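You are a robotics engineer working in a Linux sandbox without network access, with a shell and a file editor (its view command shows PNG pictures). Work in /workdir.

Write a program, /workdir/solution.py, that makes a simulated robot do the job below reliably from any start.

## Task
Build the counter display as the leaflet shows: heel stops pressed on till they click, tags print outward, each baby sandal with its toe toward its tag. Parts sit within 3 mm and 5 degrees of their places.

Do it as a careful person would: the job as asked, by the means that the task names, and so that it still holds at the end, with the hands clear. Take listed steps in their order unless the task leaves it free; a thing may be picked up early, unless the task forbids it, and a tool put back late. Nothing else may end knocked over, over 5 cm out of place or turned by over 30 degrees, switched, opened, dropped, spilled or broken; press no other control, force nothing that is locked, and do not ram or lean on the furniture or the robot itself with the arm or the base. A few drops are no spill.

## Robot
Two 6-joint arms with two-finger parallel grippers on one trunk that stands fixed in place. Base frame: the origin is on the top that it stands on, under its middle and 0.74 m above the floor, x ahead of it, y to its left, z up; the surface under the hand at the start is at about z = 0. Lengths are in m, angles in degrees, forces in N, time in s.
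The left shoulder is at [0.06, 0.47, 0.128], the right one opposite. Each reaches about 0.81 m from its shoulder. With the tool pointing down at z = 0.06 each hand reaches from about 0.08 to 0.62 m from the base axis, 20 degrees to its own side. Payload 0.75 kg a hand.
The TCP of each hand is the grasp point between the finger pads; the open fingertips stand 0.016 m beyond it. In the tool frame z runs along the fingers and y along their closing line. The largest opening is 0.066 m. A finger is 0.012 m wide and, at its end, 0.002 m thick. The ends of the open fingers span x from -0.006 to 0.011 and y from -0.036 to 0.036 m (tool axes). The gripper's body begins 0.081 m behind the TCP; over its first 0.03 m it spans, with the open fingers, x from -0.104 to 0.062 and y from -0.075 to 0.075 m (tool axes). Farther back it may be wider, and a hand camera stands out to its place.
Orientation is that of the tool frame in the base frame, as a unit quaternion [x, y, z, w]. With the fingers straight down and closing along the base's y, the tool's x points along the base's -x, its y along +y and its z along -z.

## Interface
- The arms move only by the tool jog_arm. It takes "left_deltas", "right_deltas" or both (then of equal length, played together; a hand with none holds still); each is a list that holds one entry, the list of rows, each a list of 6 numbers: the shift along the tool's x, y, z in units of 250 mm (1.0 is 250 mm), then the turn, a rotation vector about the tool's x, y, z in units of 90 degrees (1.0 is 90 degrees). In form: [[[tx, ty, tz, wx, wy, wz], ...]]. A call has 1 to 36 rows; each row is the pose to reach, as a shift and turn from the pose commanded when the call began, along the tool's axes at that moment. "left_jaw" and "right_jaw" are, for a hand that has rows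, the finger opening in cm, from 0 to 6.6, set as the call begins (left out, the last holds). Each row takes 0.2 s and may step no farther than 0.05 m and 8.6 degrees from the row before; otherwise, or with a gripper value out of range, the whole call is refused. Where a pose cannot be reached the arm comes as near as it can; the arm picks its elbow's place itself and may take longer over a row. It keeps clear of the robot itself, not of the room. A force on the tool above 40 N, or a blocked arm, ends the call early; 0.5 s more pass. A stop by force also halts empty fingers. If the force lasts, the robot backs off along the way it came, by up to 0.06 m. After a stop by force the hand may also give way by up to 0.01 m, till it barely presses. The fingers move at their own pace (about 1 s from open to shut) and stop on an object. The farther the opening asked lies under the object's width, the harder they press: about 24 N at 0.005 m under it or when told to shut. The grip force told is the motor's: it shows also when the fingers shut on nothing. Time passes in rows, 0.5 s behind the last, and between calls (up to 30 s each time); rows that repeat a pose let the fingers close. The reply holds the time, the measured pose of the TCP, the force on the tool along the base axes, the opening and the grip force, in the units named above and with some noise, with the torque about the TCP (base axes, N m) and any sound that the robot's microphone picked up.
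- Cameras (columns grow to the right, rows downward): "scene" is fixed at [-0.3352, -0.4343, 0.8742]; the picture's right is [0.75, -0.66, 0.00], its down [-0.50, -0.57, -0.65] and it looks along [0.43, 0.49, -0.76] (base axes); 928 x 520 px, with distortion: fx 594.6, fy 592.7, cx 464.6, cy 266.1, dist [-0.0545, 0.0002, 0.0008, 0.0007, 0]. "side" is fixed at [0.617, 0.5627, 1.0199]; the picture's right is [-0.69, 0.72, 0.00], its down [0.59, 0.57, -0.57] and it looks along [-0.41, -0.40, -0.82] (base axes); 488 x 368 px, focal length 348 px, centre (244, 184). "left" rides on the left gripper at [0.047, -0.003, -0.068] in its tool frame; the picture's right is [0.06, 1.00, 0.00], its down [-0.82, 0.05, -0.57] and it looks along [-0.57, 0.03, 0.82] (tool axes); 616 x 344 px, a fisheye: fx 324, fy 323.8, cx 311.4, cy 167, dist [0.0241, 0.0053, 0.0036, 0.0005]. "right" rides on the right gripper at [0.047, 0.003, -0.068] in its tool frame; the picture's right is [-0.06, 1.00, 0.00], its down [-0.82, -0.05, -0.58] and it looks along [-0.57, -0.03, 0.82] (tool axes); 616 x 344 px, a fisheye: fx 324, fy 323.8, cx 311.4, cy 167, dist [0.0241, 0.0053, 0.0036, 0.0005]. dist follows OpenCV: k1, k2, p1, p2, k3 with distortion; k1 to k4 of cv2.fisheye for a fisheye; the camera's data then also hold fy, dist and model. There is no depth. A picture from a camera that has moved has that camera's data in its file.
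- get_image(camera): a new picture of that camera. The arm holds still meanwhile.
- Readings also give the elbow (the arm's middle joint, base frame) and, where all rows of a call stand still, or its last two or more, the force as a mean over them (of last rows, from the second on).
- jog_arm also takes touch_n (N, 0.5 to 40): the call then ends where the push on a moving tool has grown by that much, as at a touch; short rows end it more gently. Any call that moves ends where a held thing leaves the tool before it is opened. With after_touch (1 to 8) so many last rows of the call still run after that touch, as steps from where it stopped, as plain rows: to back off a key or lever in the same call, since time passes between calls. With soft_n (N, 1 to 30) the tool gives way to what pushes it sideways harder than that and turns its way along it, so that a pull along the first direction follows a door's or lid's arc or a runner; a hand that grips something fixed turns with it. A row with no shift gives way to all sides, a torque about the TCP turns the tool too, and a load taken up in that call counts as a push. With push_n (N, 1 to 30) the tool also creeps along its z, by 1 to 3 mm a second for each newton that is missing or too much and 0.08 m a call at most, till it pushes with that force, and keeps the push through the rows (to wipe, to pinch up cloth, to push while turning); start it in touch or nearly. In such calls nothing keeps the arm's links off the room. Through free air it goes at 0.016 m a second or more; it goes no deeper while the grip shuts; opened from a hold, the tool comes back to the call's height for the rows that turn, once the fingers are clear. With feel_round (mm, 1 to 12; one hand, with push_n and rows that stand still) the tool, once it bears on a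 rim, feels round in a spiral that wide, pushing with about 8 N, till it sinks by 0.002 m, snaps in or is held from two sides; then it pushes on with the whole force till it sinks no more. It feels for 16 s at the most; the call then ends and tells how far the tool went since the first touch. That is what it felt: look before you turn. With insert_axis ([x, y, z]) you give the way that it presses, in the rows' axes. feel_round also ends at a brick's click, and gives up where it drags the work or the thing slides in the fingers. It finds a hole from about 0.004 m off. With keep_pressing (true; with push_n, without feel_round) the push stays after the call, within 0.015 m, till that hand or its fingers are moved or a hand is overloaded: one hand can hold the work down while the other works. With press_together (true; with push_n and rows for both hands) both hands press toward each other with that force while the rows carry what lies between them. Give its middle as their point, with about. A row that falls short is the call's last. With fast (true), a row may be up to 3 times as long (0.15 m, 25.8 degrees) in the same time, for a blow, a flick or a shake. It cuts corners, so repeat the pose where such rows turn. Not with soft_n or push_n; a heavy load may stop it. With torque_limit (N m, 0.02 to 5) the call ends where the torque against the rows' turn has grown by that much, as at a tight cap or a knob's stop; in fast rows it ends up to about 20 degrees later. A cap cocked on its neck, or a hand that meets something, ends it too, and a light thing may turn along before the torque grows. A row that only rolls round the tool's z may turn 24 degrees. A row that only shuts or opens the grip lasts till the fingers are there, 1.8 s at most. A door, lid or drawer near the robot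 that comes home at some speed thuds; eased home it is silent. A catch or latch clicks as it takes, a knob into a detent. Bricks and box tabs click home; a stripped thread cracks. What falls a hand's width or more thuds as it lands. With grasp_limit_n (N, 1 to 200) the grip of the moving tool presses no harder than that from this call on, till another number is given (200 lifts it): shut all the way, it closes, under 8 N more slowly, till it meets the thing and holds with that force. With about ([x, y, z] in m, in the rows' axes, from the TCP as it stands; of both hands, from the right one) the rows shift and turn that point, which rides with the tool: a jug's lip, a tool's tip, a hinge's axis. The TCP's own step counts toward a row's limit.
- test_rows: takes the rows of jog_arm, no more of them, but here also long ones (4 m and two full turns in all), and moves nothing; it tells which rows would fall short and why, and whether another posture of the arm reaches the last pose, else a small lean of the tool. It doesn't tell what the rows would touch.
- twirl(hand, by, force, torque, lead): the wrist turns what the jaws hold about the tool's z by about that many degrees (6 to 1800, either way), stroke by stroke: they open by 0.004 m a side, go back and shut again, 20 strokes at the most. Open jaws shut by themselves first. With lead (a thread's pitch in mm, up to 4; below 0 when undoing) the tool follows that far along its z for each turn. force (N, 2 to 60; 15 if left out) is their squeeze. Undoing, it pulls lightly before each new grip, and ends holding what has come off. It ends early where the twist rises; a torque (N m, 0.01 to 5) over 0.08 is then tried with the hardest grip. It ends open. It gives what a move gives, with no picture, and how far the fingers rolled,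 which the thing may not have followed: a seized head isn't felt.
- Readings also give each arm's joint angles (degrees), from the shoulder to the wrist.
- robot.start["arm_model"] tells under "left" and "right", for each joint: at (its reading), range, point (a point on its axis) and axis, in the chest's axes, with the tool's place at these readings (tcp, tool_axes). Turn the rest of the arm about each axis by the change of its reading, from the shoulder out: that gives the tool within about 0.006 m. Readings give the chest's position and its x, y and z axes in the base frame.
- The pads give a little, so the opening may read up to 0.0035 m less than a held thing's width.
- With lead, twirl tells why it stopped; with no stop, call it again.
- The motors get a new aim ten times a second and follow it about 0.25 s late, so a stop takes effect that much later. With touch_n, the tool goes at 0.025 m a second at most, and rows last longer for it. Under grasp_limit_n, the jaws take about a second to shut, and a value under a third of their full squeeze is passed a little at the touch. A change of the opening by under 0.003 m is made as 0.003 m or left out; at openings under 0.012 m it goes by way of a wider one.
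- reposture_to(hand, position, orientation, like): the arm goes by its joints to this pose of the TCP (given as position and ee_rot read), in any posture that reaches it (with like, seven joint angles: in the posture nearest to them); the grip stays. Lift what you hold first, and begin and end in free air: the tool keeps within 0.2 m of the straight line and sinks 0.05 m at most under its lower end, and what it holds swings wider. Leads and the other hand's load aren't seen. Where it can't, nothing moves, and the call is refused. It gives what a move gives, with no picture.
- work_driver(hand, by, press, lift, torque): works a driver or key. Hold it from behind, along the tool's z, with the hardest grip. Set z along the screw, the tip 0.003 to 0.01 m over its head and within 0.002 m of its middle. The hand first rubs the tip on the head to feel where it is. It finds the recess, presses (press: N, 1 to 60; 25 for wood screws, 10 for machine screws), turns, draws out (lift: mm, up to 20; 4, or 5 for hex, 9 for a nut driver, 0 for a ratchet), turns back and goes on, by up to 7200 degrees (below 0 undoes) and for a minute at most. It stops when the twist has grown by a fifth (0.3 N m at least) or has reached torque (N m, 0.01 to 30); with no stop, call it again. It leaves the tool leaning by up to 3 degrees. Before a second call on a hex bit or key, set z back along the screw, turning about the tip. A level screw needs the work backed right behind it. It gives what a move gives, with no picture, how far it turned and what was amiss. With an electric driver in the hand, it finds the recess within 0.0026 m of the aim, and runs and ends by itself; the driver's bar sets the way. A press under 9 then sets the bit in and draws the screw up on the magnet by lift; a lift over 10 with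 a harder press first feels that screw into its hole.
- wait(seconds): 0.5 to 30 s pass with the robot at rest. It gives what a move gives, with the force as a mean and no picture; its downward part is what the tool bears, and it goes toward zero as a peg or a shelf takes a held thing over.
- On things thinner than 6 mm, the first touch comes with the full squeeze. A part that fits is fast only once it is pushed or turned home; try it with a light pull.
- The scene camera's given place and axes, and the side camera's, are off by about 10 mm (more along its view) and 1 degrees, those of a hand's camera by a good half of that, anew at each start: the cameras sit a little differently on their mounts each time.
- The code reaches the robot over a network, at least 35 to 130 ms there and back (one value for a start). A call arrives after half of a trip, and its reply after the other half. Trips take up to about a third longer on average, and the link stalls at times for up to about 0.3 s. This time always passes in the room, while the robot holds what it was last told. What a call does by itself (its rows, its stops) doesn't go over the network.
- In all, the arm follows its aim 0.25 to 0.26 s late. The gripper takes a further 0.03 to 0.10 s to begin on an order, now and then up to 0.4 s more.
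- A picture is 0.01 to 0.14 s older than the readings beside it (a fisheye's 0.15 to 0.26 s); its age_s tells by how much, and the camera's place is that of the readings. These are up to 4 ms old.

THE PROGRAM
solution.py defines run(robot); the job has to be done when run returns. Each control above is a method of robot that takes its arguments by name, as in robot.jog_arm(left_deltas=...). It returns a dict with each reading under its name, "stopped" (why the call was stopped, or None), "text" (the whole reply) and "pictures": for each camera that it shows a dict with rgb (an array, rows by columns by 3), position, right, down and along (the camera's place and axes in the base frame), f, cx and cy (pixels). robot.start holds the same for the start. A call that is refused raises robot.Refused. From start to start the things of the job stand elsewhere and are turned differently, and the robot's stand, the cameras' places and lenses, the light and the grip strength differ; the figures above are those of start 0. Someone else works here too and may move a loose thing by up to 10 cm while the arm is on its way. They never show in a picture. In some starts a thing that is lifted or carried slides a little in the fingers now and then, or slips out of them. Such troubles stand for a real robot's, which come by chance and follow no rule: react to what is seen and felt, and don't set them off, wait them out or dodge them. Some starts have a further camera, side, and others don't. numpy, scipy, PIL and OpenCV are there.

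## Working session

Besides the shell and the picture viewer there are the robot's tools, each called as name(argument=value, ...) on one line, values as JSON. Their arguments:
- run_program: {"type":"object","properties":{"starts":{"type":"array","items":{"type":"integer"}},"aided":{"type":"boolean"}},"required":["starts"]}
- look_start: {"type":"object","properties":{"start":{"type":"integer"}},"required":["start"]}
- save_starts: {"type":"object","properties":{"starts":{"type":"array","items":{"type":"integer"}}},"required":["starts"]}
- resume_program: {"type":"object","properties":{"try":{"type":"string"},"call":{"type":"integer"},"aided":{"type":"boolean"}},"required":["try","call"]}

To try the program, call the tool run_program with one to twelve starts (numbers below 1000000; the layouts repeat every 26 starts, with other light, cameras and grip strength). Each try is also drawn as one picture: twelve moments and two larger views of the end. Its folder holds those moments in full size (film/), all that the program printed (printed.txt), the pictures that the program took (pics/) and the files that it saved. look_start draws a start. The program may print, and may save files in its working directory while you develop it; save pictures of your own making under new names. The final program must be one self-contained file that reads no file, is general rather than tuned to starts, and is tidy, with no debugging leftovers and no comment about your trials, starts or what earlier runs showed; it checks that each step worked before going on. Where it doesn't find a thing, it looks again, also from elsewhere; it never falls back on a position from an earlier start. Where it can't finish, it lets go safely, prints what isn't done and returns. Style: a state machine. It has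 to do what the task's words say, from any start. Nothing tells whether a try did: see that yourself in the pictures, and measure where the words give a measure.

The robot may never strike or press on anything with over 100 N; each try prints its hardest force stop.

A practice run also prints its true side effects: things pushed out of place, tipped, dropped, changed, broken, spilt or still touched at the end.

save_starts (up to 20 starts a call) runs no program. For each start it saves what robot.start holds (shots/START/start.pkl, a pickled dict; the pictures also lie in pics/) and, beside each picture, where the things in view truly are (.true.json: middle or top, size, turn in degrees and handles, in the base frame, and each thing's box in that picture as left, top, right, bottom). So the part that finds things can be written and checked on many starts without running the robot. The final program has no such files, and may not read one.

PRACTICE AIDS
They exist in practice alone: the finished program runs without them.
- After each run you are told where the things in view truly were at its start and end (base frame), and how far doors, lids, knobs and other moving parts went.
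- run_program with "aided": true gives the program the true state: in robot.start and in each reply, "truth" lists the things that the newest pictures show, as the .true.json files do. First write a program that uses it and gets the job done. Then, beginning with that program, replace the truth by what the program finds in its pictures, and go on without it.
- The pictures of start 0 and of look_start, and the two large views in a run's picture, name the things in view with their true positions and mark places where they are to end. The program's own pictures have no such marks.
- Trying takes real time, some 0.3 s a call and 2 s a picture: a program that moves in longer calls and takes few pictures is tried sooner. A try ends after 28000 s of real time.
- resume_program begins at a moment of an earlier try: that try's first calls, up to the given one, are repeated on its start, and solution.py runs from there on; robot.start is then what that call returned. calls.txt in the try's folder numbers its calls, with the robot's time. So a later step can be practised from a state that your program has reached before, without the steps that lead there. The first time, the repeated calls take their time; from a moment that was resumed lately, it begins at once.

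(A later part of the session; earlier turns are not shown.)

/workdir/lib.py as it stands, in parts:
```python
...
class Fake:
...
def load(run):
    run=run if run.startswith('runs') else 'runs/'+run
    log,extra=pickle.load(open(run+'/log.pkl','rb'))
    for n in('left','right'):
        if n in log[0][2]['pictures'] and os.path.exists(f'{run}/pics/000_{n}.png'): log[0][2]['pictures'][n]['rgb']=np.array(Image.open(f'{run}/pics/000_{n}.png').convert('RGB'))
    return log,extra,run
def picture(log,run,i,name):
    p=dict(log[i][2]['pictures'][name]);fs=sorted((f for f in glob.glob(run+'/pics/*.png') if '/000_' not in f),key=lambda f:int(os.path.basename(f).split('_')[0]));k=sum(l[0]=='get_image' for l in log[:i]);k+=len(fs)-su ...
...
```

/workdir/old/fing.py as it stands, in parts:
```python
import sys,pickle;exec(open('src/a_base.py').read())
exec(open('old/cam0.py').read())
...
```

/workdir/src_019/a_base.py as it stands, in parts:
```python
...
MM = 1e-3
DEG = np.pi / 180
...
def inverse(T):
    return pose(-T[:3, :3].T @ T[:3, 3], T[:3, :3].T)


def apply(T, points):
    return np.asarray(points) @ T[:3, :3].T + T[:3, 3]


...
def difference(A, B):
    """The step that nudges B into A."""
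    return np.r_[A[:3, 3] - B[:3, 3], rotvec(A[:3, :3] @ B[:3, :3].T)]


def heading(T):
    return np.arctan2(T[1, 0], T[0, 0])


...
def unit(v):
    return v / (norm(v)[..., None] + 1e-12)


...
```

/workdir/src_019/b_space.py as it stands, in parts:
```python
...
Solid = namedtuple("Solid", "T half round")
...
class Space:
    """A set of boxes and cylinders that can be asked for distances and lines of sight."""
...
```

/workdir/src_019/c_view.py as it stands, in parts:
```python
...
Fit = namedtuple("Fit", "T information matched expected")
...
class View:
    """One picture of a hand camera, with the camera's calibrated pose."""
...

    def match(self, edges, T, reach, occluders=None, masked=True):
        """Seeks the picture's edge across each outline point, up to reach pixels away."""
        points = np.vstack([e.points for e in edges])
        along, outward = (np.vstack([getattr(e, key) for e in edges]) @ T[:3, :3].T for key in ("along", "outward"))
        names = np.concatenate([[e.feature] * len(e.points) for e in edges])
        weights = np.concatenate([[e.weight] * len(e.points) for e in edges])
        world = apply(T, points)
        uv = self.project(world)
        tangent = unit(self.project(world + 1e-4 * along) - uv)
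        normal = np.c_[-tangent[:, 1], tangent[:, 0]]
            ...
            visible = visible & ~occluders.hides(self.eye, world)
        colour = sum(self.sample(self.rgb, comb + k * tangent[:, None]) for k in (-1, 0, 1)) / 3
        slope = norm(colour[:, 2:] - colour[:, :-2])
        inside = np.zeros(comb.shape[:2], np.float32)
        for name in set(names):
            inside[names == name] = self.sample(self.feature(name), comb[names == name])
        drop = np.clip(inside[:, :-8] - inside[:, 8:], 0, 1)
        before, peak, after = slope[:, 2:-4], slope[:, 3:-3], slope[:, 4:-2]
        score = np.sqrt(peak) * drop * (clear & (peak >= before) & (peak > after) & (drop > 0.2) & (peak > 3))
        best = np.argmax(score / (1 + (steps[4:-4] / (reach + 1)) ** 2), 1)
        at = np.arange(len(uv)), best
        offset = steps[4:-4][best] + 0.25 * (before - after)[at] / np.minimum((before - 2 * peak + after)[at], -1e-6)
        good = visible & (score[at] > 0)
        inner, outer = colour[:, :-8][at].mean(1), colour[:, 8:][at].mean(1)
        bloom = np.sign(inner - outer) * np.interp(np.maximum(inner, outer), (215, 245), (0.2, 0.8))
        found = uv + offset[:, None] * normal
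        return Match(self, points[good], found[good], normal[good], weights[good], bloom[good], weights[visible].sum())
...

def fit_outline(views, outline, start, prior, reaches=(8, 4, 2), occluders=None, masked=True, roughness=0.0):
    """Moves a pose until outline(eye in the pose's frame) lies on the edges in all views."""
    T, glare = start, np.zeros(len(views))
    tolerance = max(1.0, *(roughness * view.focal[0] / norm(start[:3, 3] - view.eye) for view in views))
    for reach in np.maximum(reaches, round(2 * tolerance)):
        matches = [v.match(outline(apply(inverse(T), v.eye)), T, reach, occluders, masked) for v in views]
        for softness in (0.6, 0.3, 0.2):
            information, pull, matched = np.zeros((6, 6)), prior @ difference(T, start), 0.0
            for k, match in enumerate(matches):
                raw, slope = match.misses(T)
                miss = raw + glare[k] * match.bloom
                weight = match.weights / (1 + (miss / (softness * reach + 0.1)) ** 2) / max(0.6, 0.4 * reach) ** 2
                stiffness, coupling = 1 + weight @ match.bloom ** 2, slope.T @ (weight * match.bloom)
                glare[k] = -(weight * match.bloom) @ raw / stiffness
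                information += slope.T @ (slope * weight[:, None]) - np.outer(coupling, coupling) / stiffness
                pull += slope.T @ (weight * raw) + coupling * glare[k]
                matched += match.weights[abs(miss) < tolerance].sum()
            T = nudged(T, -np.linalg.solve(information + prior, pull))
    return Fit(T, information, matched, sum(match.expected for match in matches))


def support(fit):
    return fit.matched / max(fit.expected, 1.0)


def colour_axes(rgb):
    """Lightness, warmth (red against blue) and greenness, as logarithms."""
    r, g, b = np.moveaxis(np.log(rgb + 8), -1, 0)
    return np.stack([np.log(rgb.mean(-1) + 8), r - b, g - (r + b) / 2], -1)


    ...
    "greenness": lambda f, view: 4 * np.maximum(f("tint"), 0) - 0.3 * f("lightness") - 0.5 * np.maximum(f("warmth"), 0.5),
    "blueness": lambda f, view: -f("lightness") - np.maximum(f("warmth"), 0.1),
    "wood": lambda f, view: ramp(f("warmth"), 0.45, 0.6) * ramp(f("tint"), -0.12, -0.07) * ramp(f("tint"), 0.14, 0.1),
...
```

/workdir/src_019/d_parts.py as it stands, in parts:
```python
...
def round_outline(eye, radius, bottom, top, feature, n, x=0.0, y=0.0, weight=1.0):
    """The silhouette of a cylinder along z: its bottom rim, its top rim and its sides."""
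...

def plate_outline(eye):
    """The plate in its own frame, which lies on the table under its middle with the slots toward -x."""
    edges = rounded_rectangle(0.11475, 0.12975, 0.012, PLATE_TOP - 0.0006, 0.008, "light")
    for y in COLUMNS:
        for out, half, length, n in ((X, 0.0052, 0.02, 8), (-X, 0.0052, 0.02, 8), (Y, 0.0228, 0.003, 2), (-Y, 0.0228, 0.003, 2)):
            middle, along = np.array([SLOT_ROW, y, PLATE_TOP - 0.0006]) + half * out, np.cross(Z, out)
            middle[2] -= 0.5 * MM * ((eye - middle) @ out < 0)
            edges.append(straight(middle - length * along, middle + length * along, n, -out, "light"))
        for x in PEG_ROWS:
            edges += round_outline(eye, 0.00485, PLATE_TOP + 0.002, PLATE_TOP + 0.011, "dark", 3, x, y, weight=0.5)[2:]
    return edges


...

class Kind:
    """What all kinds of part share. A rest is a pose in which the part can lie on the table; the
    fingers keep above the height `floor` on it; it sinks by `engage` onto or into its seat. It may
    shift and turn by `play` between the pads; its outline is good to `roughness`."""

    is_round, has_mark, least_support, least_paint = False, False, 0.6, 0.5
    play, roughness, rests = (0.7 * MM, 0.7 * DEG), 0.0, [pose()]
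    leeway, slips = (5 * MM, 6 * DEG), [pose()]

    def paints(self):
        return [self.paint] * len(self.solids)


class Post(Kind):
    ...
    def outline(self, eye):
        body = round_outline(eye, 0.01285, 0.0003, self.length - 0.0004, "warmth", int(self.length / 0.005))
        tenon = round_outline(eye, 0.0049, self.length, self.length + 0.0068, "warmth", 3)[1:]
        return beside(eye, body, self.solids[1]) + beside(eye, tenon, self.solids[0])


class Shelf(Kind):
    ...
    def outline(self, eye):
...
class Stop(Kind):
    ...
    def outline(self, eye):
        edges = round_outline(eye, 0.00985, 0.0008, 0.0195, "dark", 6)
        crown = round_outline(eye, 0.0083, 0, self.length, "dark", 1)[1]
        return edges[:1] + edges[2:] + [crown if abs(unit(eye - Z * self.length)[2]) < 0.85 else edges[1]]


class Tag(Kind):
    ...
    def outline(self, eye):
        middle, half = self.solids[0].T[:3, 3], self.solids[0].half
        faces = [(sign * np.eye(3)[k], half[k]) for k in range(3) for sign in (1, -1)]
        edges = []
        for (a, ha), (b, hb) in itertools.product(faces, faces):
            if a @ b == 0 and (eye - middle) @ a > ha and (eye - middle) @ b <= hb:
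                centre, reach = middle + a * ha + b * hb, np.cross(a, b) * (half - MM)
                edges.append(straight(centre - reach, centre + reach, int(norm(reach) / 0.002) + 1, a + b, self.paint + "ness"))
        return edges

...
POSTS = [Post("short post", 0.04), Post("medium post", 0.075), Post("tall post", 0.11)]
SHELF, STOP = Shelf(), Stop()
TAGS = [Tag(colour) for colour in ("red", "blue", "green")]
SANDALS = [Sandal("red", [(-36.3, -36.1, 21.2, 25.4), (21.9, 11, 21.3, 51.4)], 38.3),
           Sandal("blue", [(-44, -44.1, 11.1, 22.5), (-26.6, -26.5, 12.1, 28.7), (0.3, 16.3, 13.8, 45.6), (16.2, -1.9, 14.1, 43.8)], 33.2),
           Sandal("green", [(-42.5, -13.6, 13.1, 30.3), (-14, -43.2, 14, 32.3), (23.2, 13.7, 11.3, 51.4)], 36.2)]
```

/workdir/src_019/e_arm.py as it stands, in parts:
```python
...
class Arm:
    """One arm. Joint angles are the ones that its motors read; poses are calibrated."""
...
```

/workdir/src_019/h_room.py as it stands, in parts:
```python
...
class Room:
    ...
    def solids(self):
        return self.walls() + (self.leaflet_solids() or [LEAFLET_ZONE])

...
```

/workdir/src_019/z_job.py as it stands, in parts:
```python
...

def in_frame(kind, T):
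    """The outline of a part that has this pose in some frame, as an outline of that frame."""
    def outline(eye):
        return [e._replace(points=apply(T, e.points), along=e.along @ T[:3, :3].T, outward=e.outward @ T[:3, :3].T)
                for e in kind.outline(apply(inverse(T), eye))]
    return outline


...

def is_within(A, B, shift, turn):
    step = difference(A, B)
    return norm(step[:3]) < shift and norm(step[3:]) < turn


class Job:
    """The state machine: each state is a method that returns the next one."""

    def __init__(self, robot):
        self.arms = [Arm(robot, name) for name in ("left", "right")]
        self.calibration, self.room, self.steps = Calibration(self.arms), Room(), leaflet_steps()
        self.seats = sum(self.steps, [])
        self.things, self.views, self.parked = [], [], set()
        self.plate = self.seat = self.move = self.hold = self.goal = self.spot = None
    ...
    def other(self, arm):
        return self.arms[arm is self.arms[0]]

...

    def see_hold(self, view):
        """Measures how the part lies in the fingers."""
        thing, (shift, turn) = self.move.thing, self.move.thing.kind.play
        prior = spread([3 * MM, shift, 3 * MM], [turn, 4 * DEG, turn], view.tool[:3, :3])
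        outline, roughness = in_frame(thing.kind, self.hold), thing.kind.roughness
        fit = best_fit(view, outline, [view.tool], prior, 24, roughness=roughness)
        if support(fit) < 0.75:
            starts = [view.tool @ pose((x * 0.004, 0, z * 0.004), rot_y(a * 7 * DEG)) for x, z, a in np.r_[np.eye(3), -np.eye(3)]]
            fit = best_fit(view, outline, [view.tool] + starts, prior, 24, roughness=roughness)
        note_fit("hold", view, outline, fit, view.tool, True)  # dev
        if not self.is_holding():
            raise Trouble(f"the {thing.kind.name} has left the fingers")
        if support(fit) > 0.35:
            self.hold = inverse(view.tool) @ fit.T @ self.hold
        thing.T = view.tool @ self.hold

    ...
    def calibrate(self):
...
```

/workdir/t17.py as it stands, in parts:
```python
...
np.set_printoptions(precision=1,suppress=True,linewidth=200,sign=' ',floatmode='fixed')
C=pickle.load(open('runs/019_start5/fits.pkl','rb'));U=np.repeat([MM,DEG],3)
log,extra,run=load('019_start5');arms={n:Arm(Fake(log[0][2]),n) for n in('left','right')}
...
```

```bash
cd /workdir && python3 - <<'E'
def edit(p,*pairs):
    s=open(p).read()
    for a,b in pairs:
        assert s.count(a)==1,(p,s.count(a),a)
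        s=s.replace(a,b)
    open(p,'w').write(s)
open('ed.py','w').write('''def edit(p,*pairs):
    s=open('/workdir/'+p).read()
    for a,b in pairs:
        assert s.count(a)==1,(p,s.count(a),a)
        s=s.replace(a,b)
    open('/workdir/'+p,'w').write(s)
''')
edit('src/c_view.py',
('''    def match(self, edges, T, reach, occluders=None, masked=True):
        """Seeks the picture's edge across each outline point, up to reach pixels away."""''',
'''    def match(self, edges, T, reach, occluders=None, masked=True, lenient=False):
        """Seeks the picture's edge across each outline point, up to reach pixels away; if lenient, any strong edge will do."""'''),
('''        score = np.sqrt(peak)''','''        drop = np.maximum(drop, 0.25 * lenient * (peak > 7))
        score = np.sqrt(peak)'''),
('''occluders=None, masked=True, roughness=0.0):''','''occluders=None, masked=True, roughness=0.0, lenient=False):'''),
('''T, reach, occluders, masked) for v in views]''','''T, reach, occluders, masked, lenient and reach <= 2) for v in views]'''),
('''lambda f, view: -f("lightness") - np.maximum(f("warmth"), 0.1),''','''lambda f, view: -np.maximum(f("lightness"), -0.8) - np.maximum(f("warmth"), 0.1),'''),
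('''def colour_axes(rgb):''','''def is_clearly_better(fit, other):
    return fit.matched > 1.15 * other.matched + 3


def best_fit(view, outline, starts, prior, widest, occluders=None, roughness=0.0):
    """The best of a narrow and a wide search from each of these poses; the first gives way only to a clearly better one."""
    fits = [fit_outline([view], outline, T, prior, reaches, occluders, roughness=roughness, lenient=True)
            for T in starts for reaches in ((6, 3, 2, 2), (widest, widest // 2, 4, 2, 2))]
    first, best = (max(some, key=lambda fit: fit.matched) for some in (fits[:2], fits))
    return best if is_clearly_better(best, first) else first


def in_frame(outline, T, eye):
    """The outline of something that has this pose in some frame, as an outline of that frame."""
    return [e._replace(points=apply(T, e.points), along=e.along @ T[:3, :3].T, outward=e.outward @ T[:3, :3].T)
            for e in outline(apply(inverse(T), eye))]


def colour_axes(rgb):'''))
s=open('src/z_job.py').read();a=s.index('def in_frame');b=s.index('def is_within');c=s.index('class Job')
w=s[b:c];open('src/z_job.py','w').write(s[:a]+s[c:])
edit('src/a_base.py',('def heading(T):',w+'def heading(T):'))
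edit('src/d_parts.py',
('''        edges = round_outline(eye, 0.00985, 0.0008, 0.0195, "dark", 6)
        crown = round_outline(eye, 0.0083, 0, self.length, "dark", 1)[1]
        return edges[:1] + edges[2:] + [crown if abs(unit(eye - Z * self.length)[2]) < 0.85 else edges[1]]
''','''        """The glossy bevel round the top mirrors the surroundings, so the flat top stands in for it."""
        edges = round_outline(eye, SP[0], SP[1], 0.0195, "dark", 6)
        edges[1] = round_outline(eye, SP[2], 0, self.length, "dark", 1)[1]
        return edges
'''),
('''        middle, half = self.solids[0].T[:3, 3], self.solids[0].half
        faces = [(sign * np.eye(3)[k], half[k]) for k in range(3) for sign in (1, -1)]
        edges = []
        for (a, ha), (b, hb) in itertools.product(faces, faces):
            if a @ b == 0 and (eye - middle) @ a > ha and (eye - middle) @ b <= hb:
                centre, reach = middle + a * ha + b * hb, np.cross(a, b) * (half - MM)
''','''        """The silhouette without the faces that are seen so flat that they mirror the surroundings."""
        middle, half = self.solids[0].T[:3, 3], self.solids[0].half - TP
        faces = [(a, unit(eye - middle - a * half) @ a > 0.18) for a in np.r_[np.eye(3), -np.eye(3)]]
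        edges = []
        for (a, a_shows), (b, b_shows) in itertools.product(faces, faces):
            if a @ b == 0 and a_shows and not b_shows:
                centre, reach = middle + (a + b) * half, np.cross(a, b) * (half - MM)
'''),
('class Kind:','SP=[0.00985,0.0008,0.0083];TP=0\nclass Kind:'))
E
cat > fits.py <<'E'
exec(open('lib.py').read())
np.set_printoptions(precision=1,suppress=True,linewidth=200,sign=' ',floatmode='fixed')
K={k.name:k for k in POSTS+[SHELF,STOP]+TAGS+SANDALS};U=np.repeat([MM,DEG],3)
def calls(*runs):
    out=[]
    for run in (os.path.basename(r) for p in runs for r in sorted(glob.glob('runs/'+p))):
        log,extra,path=load(run);arms={n:Arm(Fake(log[0][2]),n) for n in('left','right')}
        for n,a in arms.items(): a.calibrate(extra['faults'][n])
        views={}
        for c in extra.get('calls') or pickle.load(open(path+'/fits.pkl','rb')):
            if c['label']=='release': continue
            def get(c=c,log=log,extra=extra,path=path,arms=arms,views=views):
                if c['view'] not in views:
                    i,n,q,_=extra['views'][c['view']];arms[n].opening=c['opening'];views[c['view']]=View(picture(log,path,i,n),arms[n],q)
                return views[c['view']]
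            c['v']=get;c['run']=run;c['k']=K[c['kind']];c['fit']=Fit(*c['fit']);c['space']=c['occ'] and Space([Solid(*s) for s in c['occ']]);out.append(c)
    return out
def outline_of(c):
    if c['label']=='see_hold': return partial(in_frame,c['k'].outline,c['hold'])
    if c['label'] in('confirm','verify'): return c['k'].outline
    return plate_outline if c['outline']=='plate_outline' else getattr(SHELF,c['outline'])
def refit(c): return best_fit(c['v'](),outline_of(c),c['starts'],c['prior'],c['widest'],c['space'],c['k'].roughness if c['label'] in('see_hold','confirm','verify') else 0)
def dd(c,fit):
    T=c['starts'][0];d=difference(fit.T,T)
    return (np.r_[d[:3]@T[:3,:3],d[3:]@T[:3,:3]] if c['label']=='see_hold' else d)/U
def line_(c,fit): return '%s v%d %s %s %.0f/%.0f %s  was %.0f/%.0f %s'%(c['run'][-7:],c['view'],c['label'],c['kind'],fit.matched,fit.expected,dd(c,fit),c['fit'].matched,c['fit'].expected,dd(c,c['fit']))
E
cat > t18.py <<'E'
exec(open('fits.py').read())
C=calls('019_*')
S=[c for c in C if c['kind']=='heel stop' and c['label'] in('confirm','verify') and not(c['view']==94 and '6' in c['run'])]
for p in [(9.85,.8,8.3),(9.6,.8,8.3),(9.6,.8,8.6),(9.6,1.5,8.6),(9.4,.8,8.6),(9.4,.8,8.3),(9.7,1.5,8.3),(9.6,0,8.5),(9.7,.8,8.8)]:
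    SP[:]=np.array(p)*MM;F=[refit(c) for c in S];z=np.array([f.T[2,3]/MM if c['label']=='confirm' else dd(c,f)[2] for c,f in zip(S,F)]);m=np.array([c['label']=='confirm' for c in S])
    print(p,'support %.2f min %.2f'%(np.mean([support(f) for f in F]),min(support(f) for f in F)),'z confirm %.1f±%.1f verify %.1f±%.1f'%(z[m].mean(),z[m].std(),z[~m].mean(),z[~m].std()))
S=[c for c in C if 'tag' in c['kind'] and c['label'] in('confirm','verify') and (c['view']<135 or '5' in c['run'])]
for p in [(0,0,0),(.1,.1,.1),(.2,.2,.2),(.3,.3,.3),(.1,.3,.1),(.2,.4,.2),(.4,.4,.4)]:
    TP=np.array(p)*MM;F=[refit(c) for c in S];z=np.array([f.T[2,3]/MM if c['label']=='confirm' else dd(c,f)[2] for c,f in zip(S,F)]);m=np.array([c['label']=='confirm' for c in S])
    print(p,'support %.2f min %.2f'%(np.mean([support(f) for f in F]),min(support(f) for f in F)),'z confirm %.1f±%.1f verify %.1f±%.1f'%(z[m].mean(),z[m].std(),z[~m].mean(),z[~m].std()))
for k in POSTS+[SHELF]+SANDALS:
    S=[c for c in C if c['k'] is k and c['label']=='confirm' and c['starts'][0][2,3]<.01];print(k.name,np.array([refit(c).T[2,3]/MM for c in S]))
E
python3 t18.py
```

```text
(9.85, 0.8, 8.3) support 0.84 min 0.67 z confirm -1.7±0.8 verify -1.0±1.6
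(9.6, 0.8, 8.3) support 0.84 min 0.67 z confirm -1.2±0.7 verify -0.0±1.3
(9.6, 0.8, 8.6) support 0.85 min 0.70 z confirm -1.5±0.8 verify -0.6±1.8
(9.6, 1.5, 8.6) support 0.86 min 0.71 z confirm -1.4±0.7 verify -0.2±1.5
(9.4, 0.8, 8.6) support 0.84 min 0.67 z confirm -1.0±0.7 verify 0.1±1.9
(9.4, 0.8, 8.3) support 0.82 min 0.64 z confirm -0.7±0.6 verify 0.7±1.1
(9.7, 1.5, 8.3) support 0.85 min 0.70 z confirm -1.4±0.8 verify 0.1±1.5
(9.6, 0, 8.5) support 0.84 min 0.63 z confirm -1.6±0.8 verify -0.9±1.9
(9.7, 0.8, 8.8) support 0.85 min 0.70 z confirm -1.8±1.0 verify -1.6±1.6
(0, 0, 0) support 0.95 min 0.87 z confirm -1.9±0.8 verify -1.6±0.2
(0.1, 0.1, 0.1) support 0.96 min 0.88 z confirm -1.5±0.7 verify -1.0±0.1
(0.2, 0.2, 0.2) support 0.97 min 0.91 z confirm -1.1±0.7 verify -0.4±0.2
(0.3, 0.3, 0.3) support 0.97 min 0.90 z confirm -0.5±0.7 verify 0.2±0.2
(0.1, 0.3, 0.1) support 0.96 min 0.88 z confirm -1.0±0.6 verify -0.2±0.2
(0.2, 0.4, 0.2) support 0.96 min 0.90 z confirm -0.5±0.7 verify 0.4±0.3
(0.4, 0.4, 0.4) support 0.94 min 0.73 z confirm -0.0±0.7 verify 0.8±0.3
short post [ 0.5  0.2  0.1  0.2]
medium post [ 0.1  0.1  0.6 -0.0]
tall post [ 0.8  0.4  0.0  0.8]
shelf [ 0.7  0.6  0.4  0.1  0.2  0.2]
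red sandal [-0.8 -0.4 -0.4]
blue sandal [ 0.2 -0.6 -0.2]
green sandal [-0.3]
```

```bash
cd /workdir && wc -l src/*.py && cat src/a_base.py src/b_*.py
```

```text
   155 src/a_base.py
   128 src/b_space.py
   241 src/c_view.py
   266 src/d_parts.py
   201 src/e_arm.py
    97 src/f_route.py
   155 src/g_calibration.py
    96 src/h_room.py
   162 src/i_finding.py
   210 src/j_planning.py
   495 src/z_job.py
  2206 total
"""Builds the counter display: posts, shelves, heel stops, tags and sandals, in the leaflet's order.

Poses are 4x4 matrices in the base frame, in metres and radians. The hand cameras first calibrate both
arms on the base plate. Every part is then located, checked in the hand and checked at its place by
fitting its outline to the edges in a picture.
"""
import itertools
from collections import namedtuple
from functools import cache, partial

import cv2
import numpy as np
from scipy.interpolate import CubicSpline
from scipy.spatial import cKDTree
from scipy.spatial.transform import Rotation

MM = 1e-3
DEG = np.pi / 180
X, Y, Z = np.eye(3)


# ---------------------------------------------------------------- geometry

def pose(place=(0, 0, 0), turn=None):
    T = np.eye(4)
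    T[:3, 3] = place
    if turn is not None:
        T[:3, :3] = turn
    return T


def rot_x(a):
    c, s = np.cos(a), np.sin(a)
    return np.array([[1, 0, 0], [0, c, -s], [0, s, c]])


def rot_y(a):
    c, s = np.cos(a), np.sin(a)
    return np.array([[c, 0, s], [0, 1, 0], [-s, 0, c]])


def rot_z(a):
    c, s = np.cos(a), np.sin(a)
    return np.array([[c, -s, 0], [s, c, 0], [0, 0, 1]])


def rot(vector):
    return cv2.Rodrigues(np.array(vector, float))[0]


def rotvec(R):
    return Rotation.from_matrix(R).as_rotvec()


def inverse(T):
    return pose(-T[:3, :3].T @ T[:3, 3], T[:3, :3].T)


def apply(T, points):
    return np.asarray(points) @ T[:3, :3].T + T[:3, 3]


def shifted(T, by):
    moved = np.array(T)
    moved[..., :3, 3] += by
    return moved


def nudged(T, step):
    """T moved by step[:3] and turned about its own origin by step[3:], both along the outer axes."""
    return pose(T[:3, 3] + step[:3], rot(step[3:]) @ T[:3, :3])


def difference(A, B):
    """The step that nudges B into A."""
    return np.r_[A[:3, 3] - B[:3, 3], rotvec(A[:3, :3] @ B[:3, :3].T)]


def is_within(A, B, shift, turn):
    step = difference(A, B)
    return norm(step[:3]) < shift and norm(step[3:]) < turn


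def heading(T):
    return np.arctan2(T[1, 0], T[0, 0])


def norm(v):
    return np.linalg.norm(v, axis=-1)


def unit(v):
    return v / (norm(v)[..., None] + 1e-12)


def wrap(a):
    return (a + np.pi) % (2 * np.pi) - np.pi


def line(a, b, n):
    return np.linspace(np.array(a, float), np.array(b, float), n)


def spread(shift, turn, axes=None):
    """The information matrix of a pose known to these deviations along the given axes."""
    A = np.kron(np.eye(2), np.eye(3) if axes is None else axes)
    sigma = np.r_[np.broadcast_to(shift, 3), np.broadcast_to(turn, 3)]
    return A @ np.diag(sigma ** -2.0) @ A.T


# ---------------------------------------------------------------- kinematics

UPPER_ARM, ELBOW_SET, FOREARM, HAND_LENGTH = np.hypot(0.3, 0.05955), np.arctan2(0.05955, 0.3), 0.3, 0.1997
JOINT_LOW = np.array([-100, -98, 14, -100, 12, -170]) * DEG
JOINT_HIGH = np.array([130, 66, 172, 100, 122, 170]) * DEG
DOWN = np.diag([-1.0, 1.0, -1.0])


class Chain:
    """One arm's joints. side is 1 for the right arm and -1 for the left."""

    def __init__(self, side):
        self.side = side
        self.shoulder = np.array([0.06, -side * 0.47, 0.128])

    def frames(self, q):
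        """The frames of the upper arm, the forearm and the tool, each with its z along the link."""
        s = self.side
        turret = rot_z(s * q[0])
        upper = pose(self.shoulder, turret @ rot_y(q[1]))
        elbow = self.shoulder + turret @ rot_y(q[1] + ELBOW_SET)[:, 2] * UPPER_ARM
        fore = pose(elbow, turret @ rot_y(q[1] + q[2]) @ rot_z(s * q[3]))
        R = fore[:3, :3] @ rot_y(q[4]) @ rot_z(s * q[5])
        return upper, fore, pose(elbow + FOREARM * fore[:3, 2] + HAND_LENGTH * R[:, 2], R)

    def tool(self, q):
        return self.frames(q)[2]

    def jacobian(self, q):
        return np.array([difference(self.tool(q + step), self.tool(q)) for step in 1e-5 * np.eye(6)]).T / 1e-5

    def solve(self, T):
        """The elbow-up joint angles for a tool pose or a stack of them; not a number beyond the arm's length."""
        s = self.side
        x, y, z = np.moveaxis(T[..., :3, 3] - HAND_LENGTH * T[..., :3, 2] - self.shoulder, -1, 0)
        c = (x * x + y * y + z * z - UPPER_ARM ** 2 - FOREARM ** 2) / (2 * UPPER_ARM * FOREARM)
        turn, bend = np.arctan2(y, x), np.arccos(np.where(abs(c) > 1, np.nan, c))
        lean = np.arctan2(np.hypot(x, y), z) - np.arctan2(FOREARM * np.sin(bend), UPPER_ARM + FOREARM * c)
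        cos_t, sin_t, cos_p, sin_p = (f(a)[..., None] for a in (turn, lean + bend) for f in (np.cos, np.sin))
        outward, across = cos_t * T[..., 0, :3] + sin_t * T[..., 1, :3], cos_t * T[..., 1, :3] - sin_t * T[..., 0, :3]
        under, along = cos_p * outward - sin_p * T[..., 2, :3], sin_p * outward + cos_p * T[..., 2, :3]
        return np.stack([s * turn, lean - ELBOW_SET, bend + ELBOW_SET, s * np.arctan2(across[..., 2], under[..., 2]),
                         np.arccos(np.clip(along[..., 2], -1, 1)), s * np.arctan2(along[..., 1], -along[..., 0])], -1)


# ---------------------------------------------------------------- solids and the robot's shape

Solid = namedtuple("Solid", "T half round")


def box(low, high):
    low, high = np.array(low, float), np.array(high, float)
    return Solid(pose((low + high) / 2), (high - low) / 2, False)


def cylinder(radius, bottom, top, x=0.0, y=0.0):
    return Solid(pose((x, y, (bottom + top) / 2)), np.array([radius, radius, (top - bottom) / 2]), True)


def rod(a, b, radius):
    along = unit(b - a)
    across = unit(np.cross(along, Y if abs(along[1]) < 0.9 else X))
    return Solid(pose((a + b) / 2, np.c_[across, np.cross(along, across), along]),
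                 np.array([radius, radius, norm(b - a) / 2]), True)


def placed(T, solids):
    return [solid._replace(T=T @ solid.T) for solid in solids]


def skin(solid, step):
    """Points on a solid's surface, about a step apart."""
    axes = [np.linspace(-h, h, int(np.ceil(2 * h / step)) + 1) for h in solid.half]
    grid = np.stack(np.meshgrid(*axes, indexing="ij"), -1).reshape(-1, 3)
    grid = grid[np.isclose(abs(grid), solid.half).any(1)]
    if solid.round:
        grid[:, :2] *= (abs(grid[:, :2]).max(1) / (norm(grid[:, :2]) + 1e-9))[:, None]
    return apply(solid.T, grid)


class Space:
    """A set of boxes and cylinders that can be asked for distances and lines of sight."""

    SLABS = np.array([X, Y, Z, unit(X + Y), unit(X - Y)])

    def __init__(self, solids):
        self.solids = list(solids)
        self.centre = np.array([s.T[:3, 3] for s in self.solids]).reshape(-1, 3)
        self.axes = np.array([s.T[:3, :3] for s in self.solids]).reshape(-1, 3, 3)
        self.half = np.array([s.half for s in self.solids]).reshape(-1, 3)
        self.round = np.array([s.round for s in self.solids], bool)

    def __add__(self, solids):
        return Space(self.solids + list(solids))

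    def distances(self, points, which=slice(None)):
        local = (points[None] - self.centre[which, None]) @ self.axes[which]
        half, is_round = self.half[which, None], self.round[which]
        d = abs(local) - half
        d[is_round, :, 0] = np.hypot(local[is_round, :, 0], local[is_round, :, 1]) - half[is_round, :, 0]
        d[is_round, :, 1] = -1
        return norm(np.maximum(d, 0)) + np.minimum(d.max(-1), 0)

    def gap(self, points, limit=0.03):
        """The least distance of the points from the solids, told only up to the limit."""
        middle = points.mean(0)
        near = self.distances(middle[None])[:, 0] < norm(points - middle).max() + limit
        return min(limit, self.distances(points, near).min()) if near.any() else limit

    def depth(self, eye, rays, slack=0.0):
        """How far each ray runs from the eye before it meets a solid, grown by the slack."""
        start = ((eye - self.centre)[:, None] @ self.axes) @ self.SLABS.T
        way = (rays[None] @ self.axes) @ self.SLABS.T
        way[abs(way) < 1e-9] = 1e-9
        corners = np.where(self.round, self.half[:, 0], 1e3)
        width = np.c_[self.half, corners, corners][:, None] + slack
        a, b = (-width - start) / way, (width - start) / way
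        enter, leave = np.minimum(a, b).max(-1), np.maximum(a, b).min(-1)
        return np.where((enter < leave) & (enter > 0), enter, 9.0).min(0, initial=9.0)

    def hides(self, eye, points):
        return self.depth(eye, unit(points - eye), MM) < norm(points - eye) - 6 * MM


FULL_OPENING = 0.066
FINGERTIP = 0.016
# Sections through a finger: z, then the least and greatest x and y, with y counted from the gripping face.
FINGER_SECTIONS = np.array([[-81, -32, 28, 5, 42], [-68, -32, 28, 5, 34], [-40, -23, 23, 4, 31],
                            [-25, -17, 17, 3, 20], [0, -8, 11.5, 0, 9], [16, -6, 9, 0, 2.5]]) * MM
PALM = [box((-0.04, -0.075, -0.112), (0.04, 0.075, -0.081)), box((-0.104, -0.035, -0.125), (-0.04, 0.035, -0.081)),
        box((0.04, -0.018, -0.112), (0.062, 0.018, -0.066)), box((-0.035, -0.035, -0.215), (0.035, 0.035, -0.112))]


def finger_skin():
    points = []
    for z in np.r_[np.arange(16, -24, -4), np.arange(-24, -81, -8)] * MM:
        x0, x1, y0, y1 = (np.interp(z, FINGER_SECTIONS[:, 0], column) for column in FINGER_SECTIONS.T[1:])
        points += [(x, y, z) for x in np.linspace(x0, x1, 4) for y in (y0, y1)]
        points += [(x, (y0 + y1) / 2, z) for x in (x0, x1)]
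    return np.array(points)


FINGER_SKIN = finger_skin()
PALM_SKIN = np.vstack([skin(solid, step) for solid, step in zip(PALM, (0.016, 0.016, 0.014, 0.035))])


def fingers_skin(opening):
    one = FINGER_SKIN + Y * opening / 2
    return np.vstack([one, one * [1, -1, 1]])


def link_solids(frames):
    """The upper arm, the forearm and the hand."""
    upper, fore, tool = frames
    return (placed(upper, [box((-0.03, -0.035, -0.03), (0.08, 0.035, 0.335))])
            + placed(fore, [box((-0.035, -0.045, -0.03), (0.035, 0.045, FOREARM + 0.03))])
            + placed(tool, PALM + [box((-0.03, -0.07, -0.081), (0.03, 0.07, FINGERTIP))]))


def trunk_solids():
    solids = [cylinder(0.051, 0, 0.09), rod(np.array([0, 0, 0.07]), np.array([-0.165, 0, 0.565]), 0.03),
              box((-0.19, -0.07, 0.55), (-0.03, 0.07, 0.75))]
    for y in (0.47, -0.47):
        solids += [placed(pose((0.06, y, 0), rot_z(turn * DEG)), [box((-0.104, -0.043, 0), (0.104, 0.043, 0.02))])[0] for turn in range(0, 180, 45)]
        solids += [cylinder(0.075, 0, 0.085, 0.06, y), cylinder(0.05, 0, 0.16, 0.06, y),
                   box((-0.14, y - 0.1, 0), (0, y + 0.1, 0.06))]
    return solids


TRUNK = trunk_solids()
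TABLE = box((-1, -1.5, -0.2), (1.5, 1.5, 0))
```

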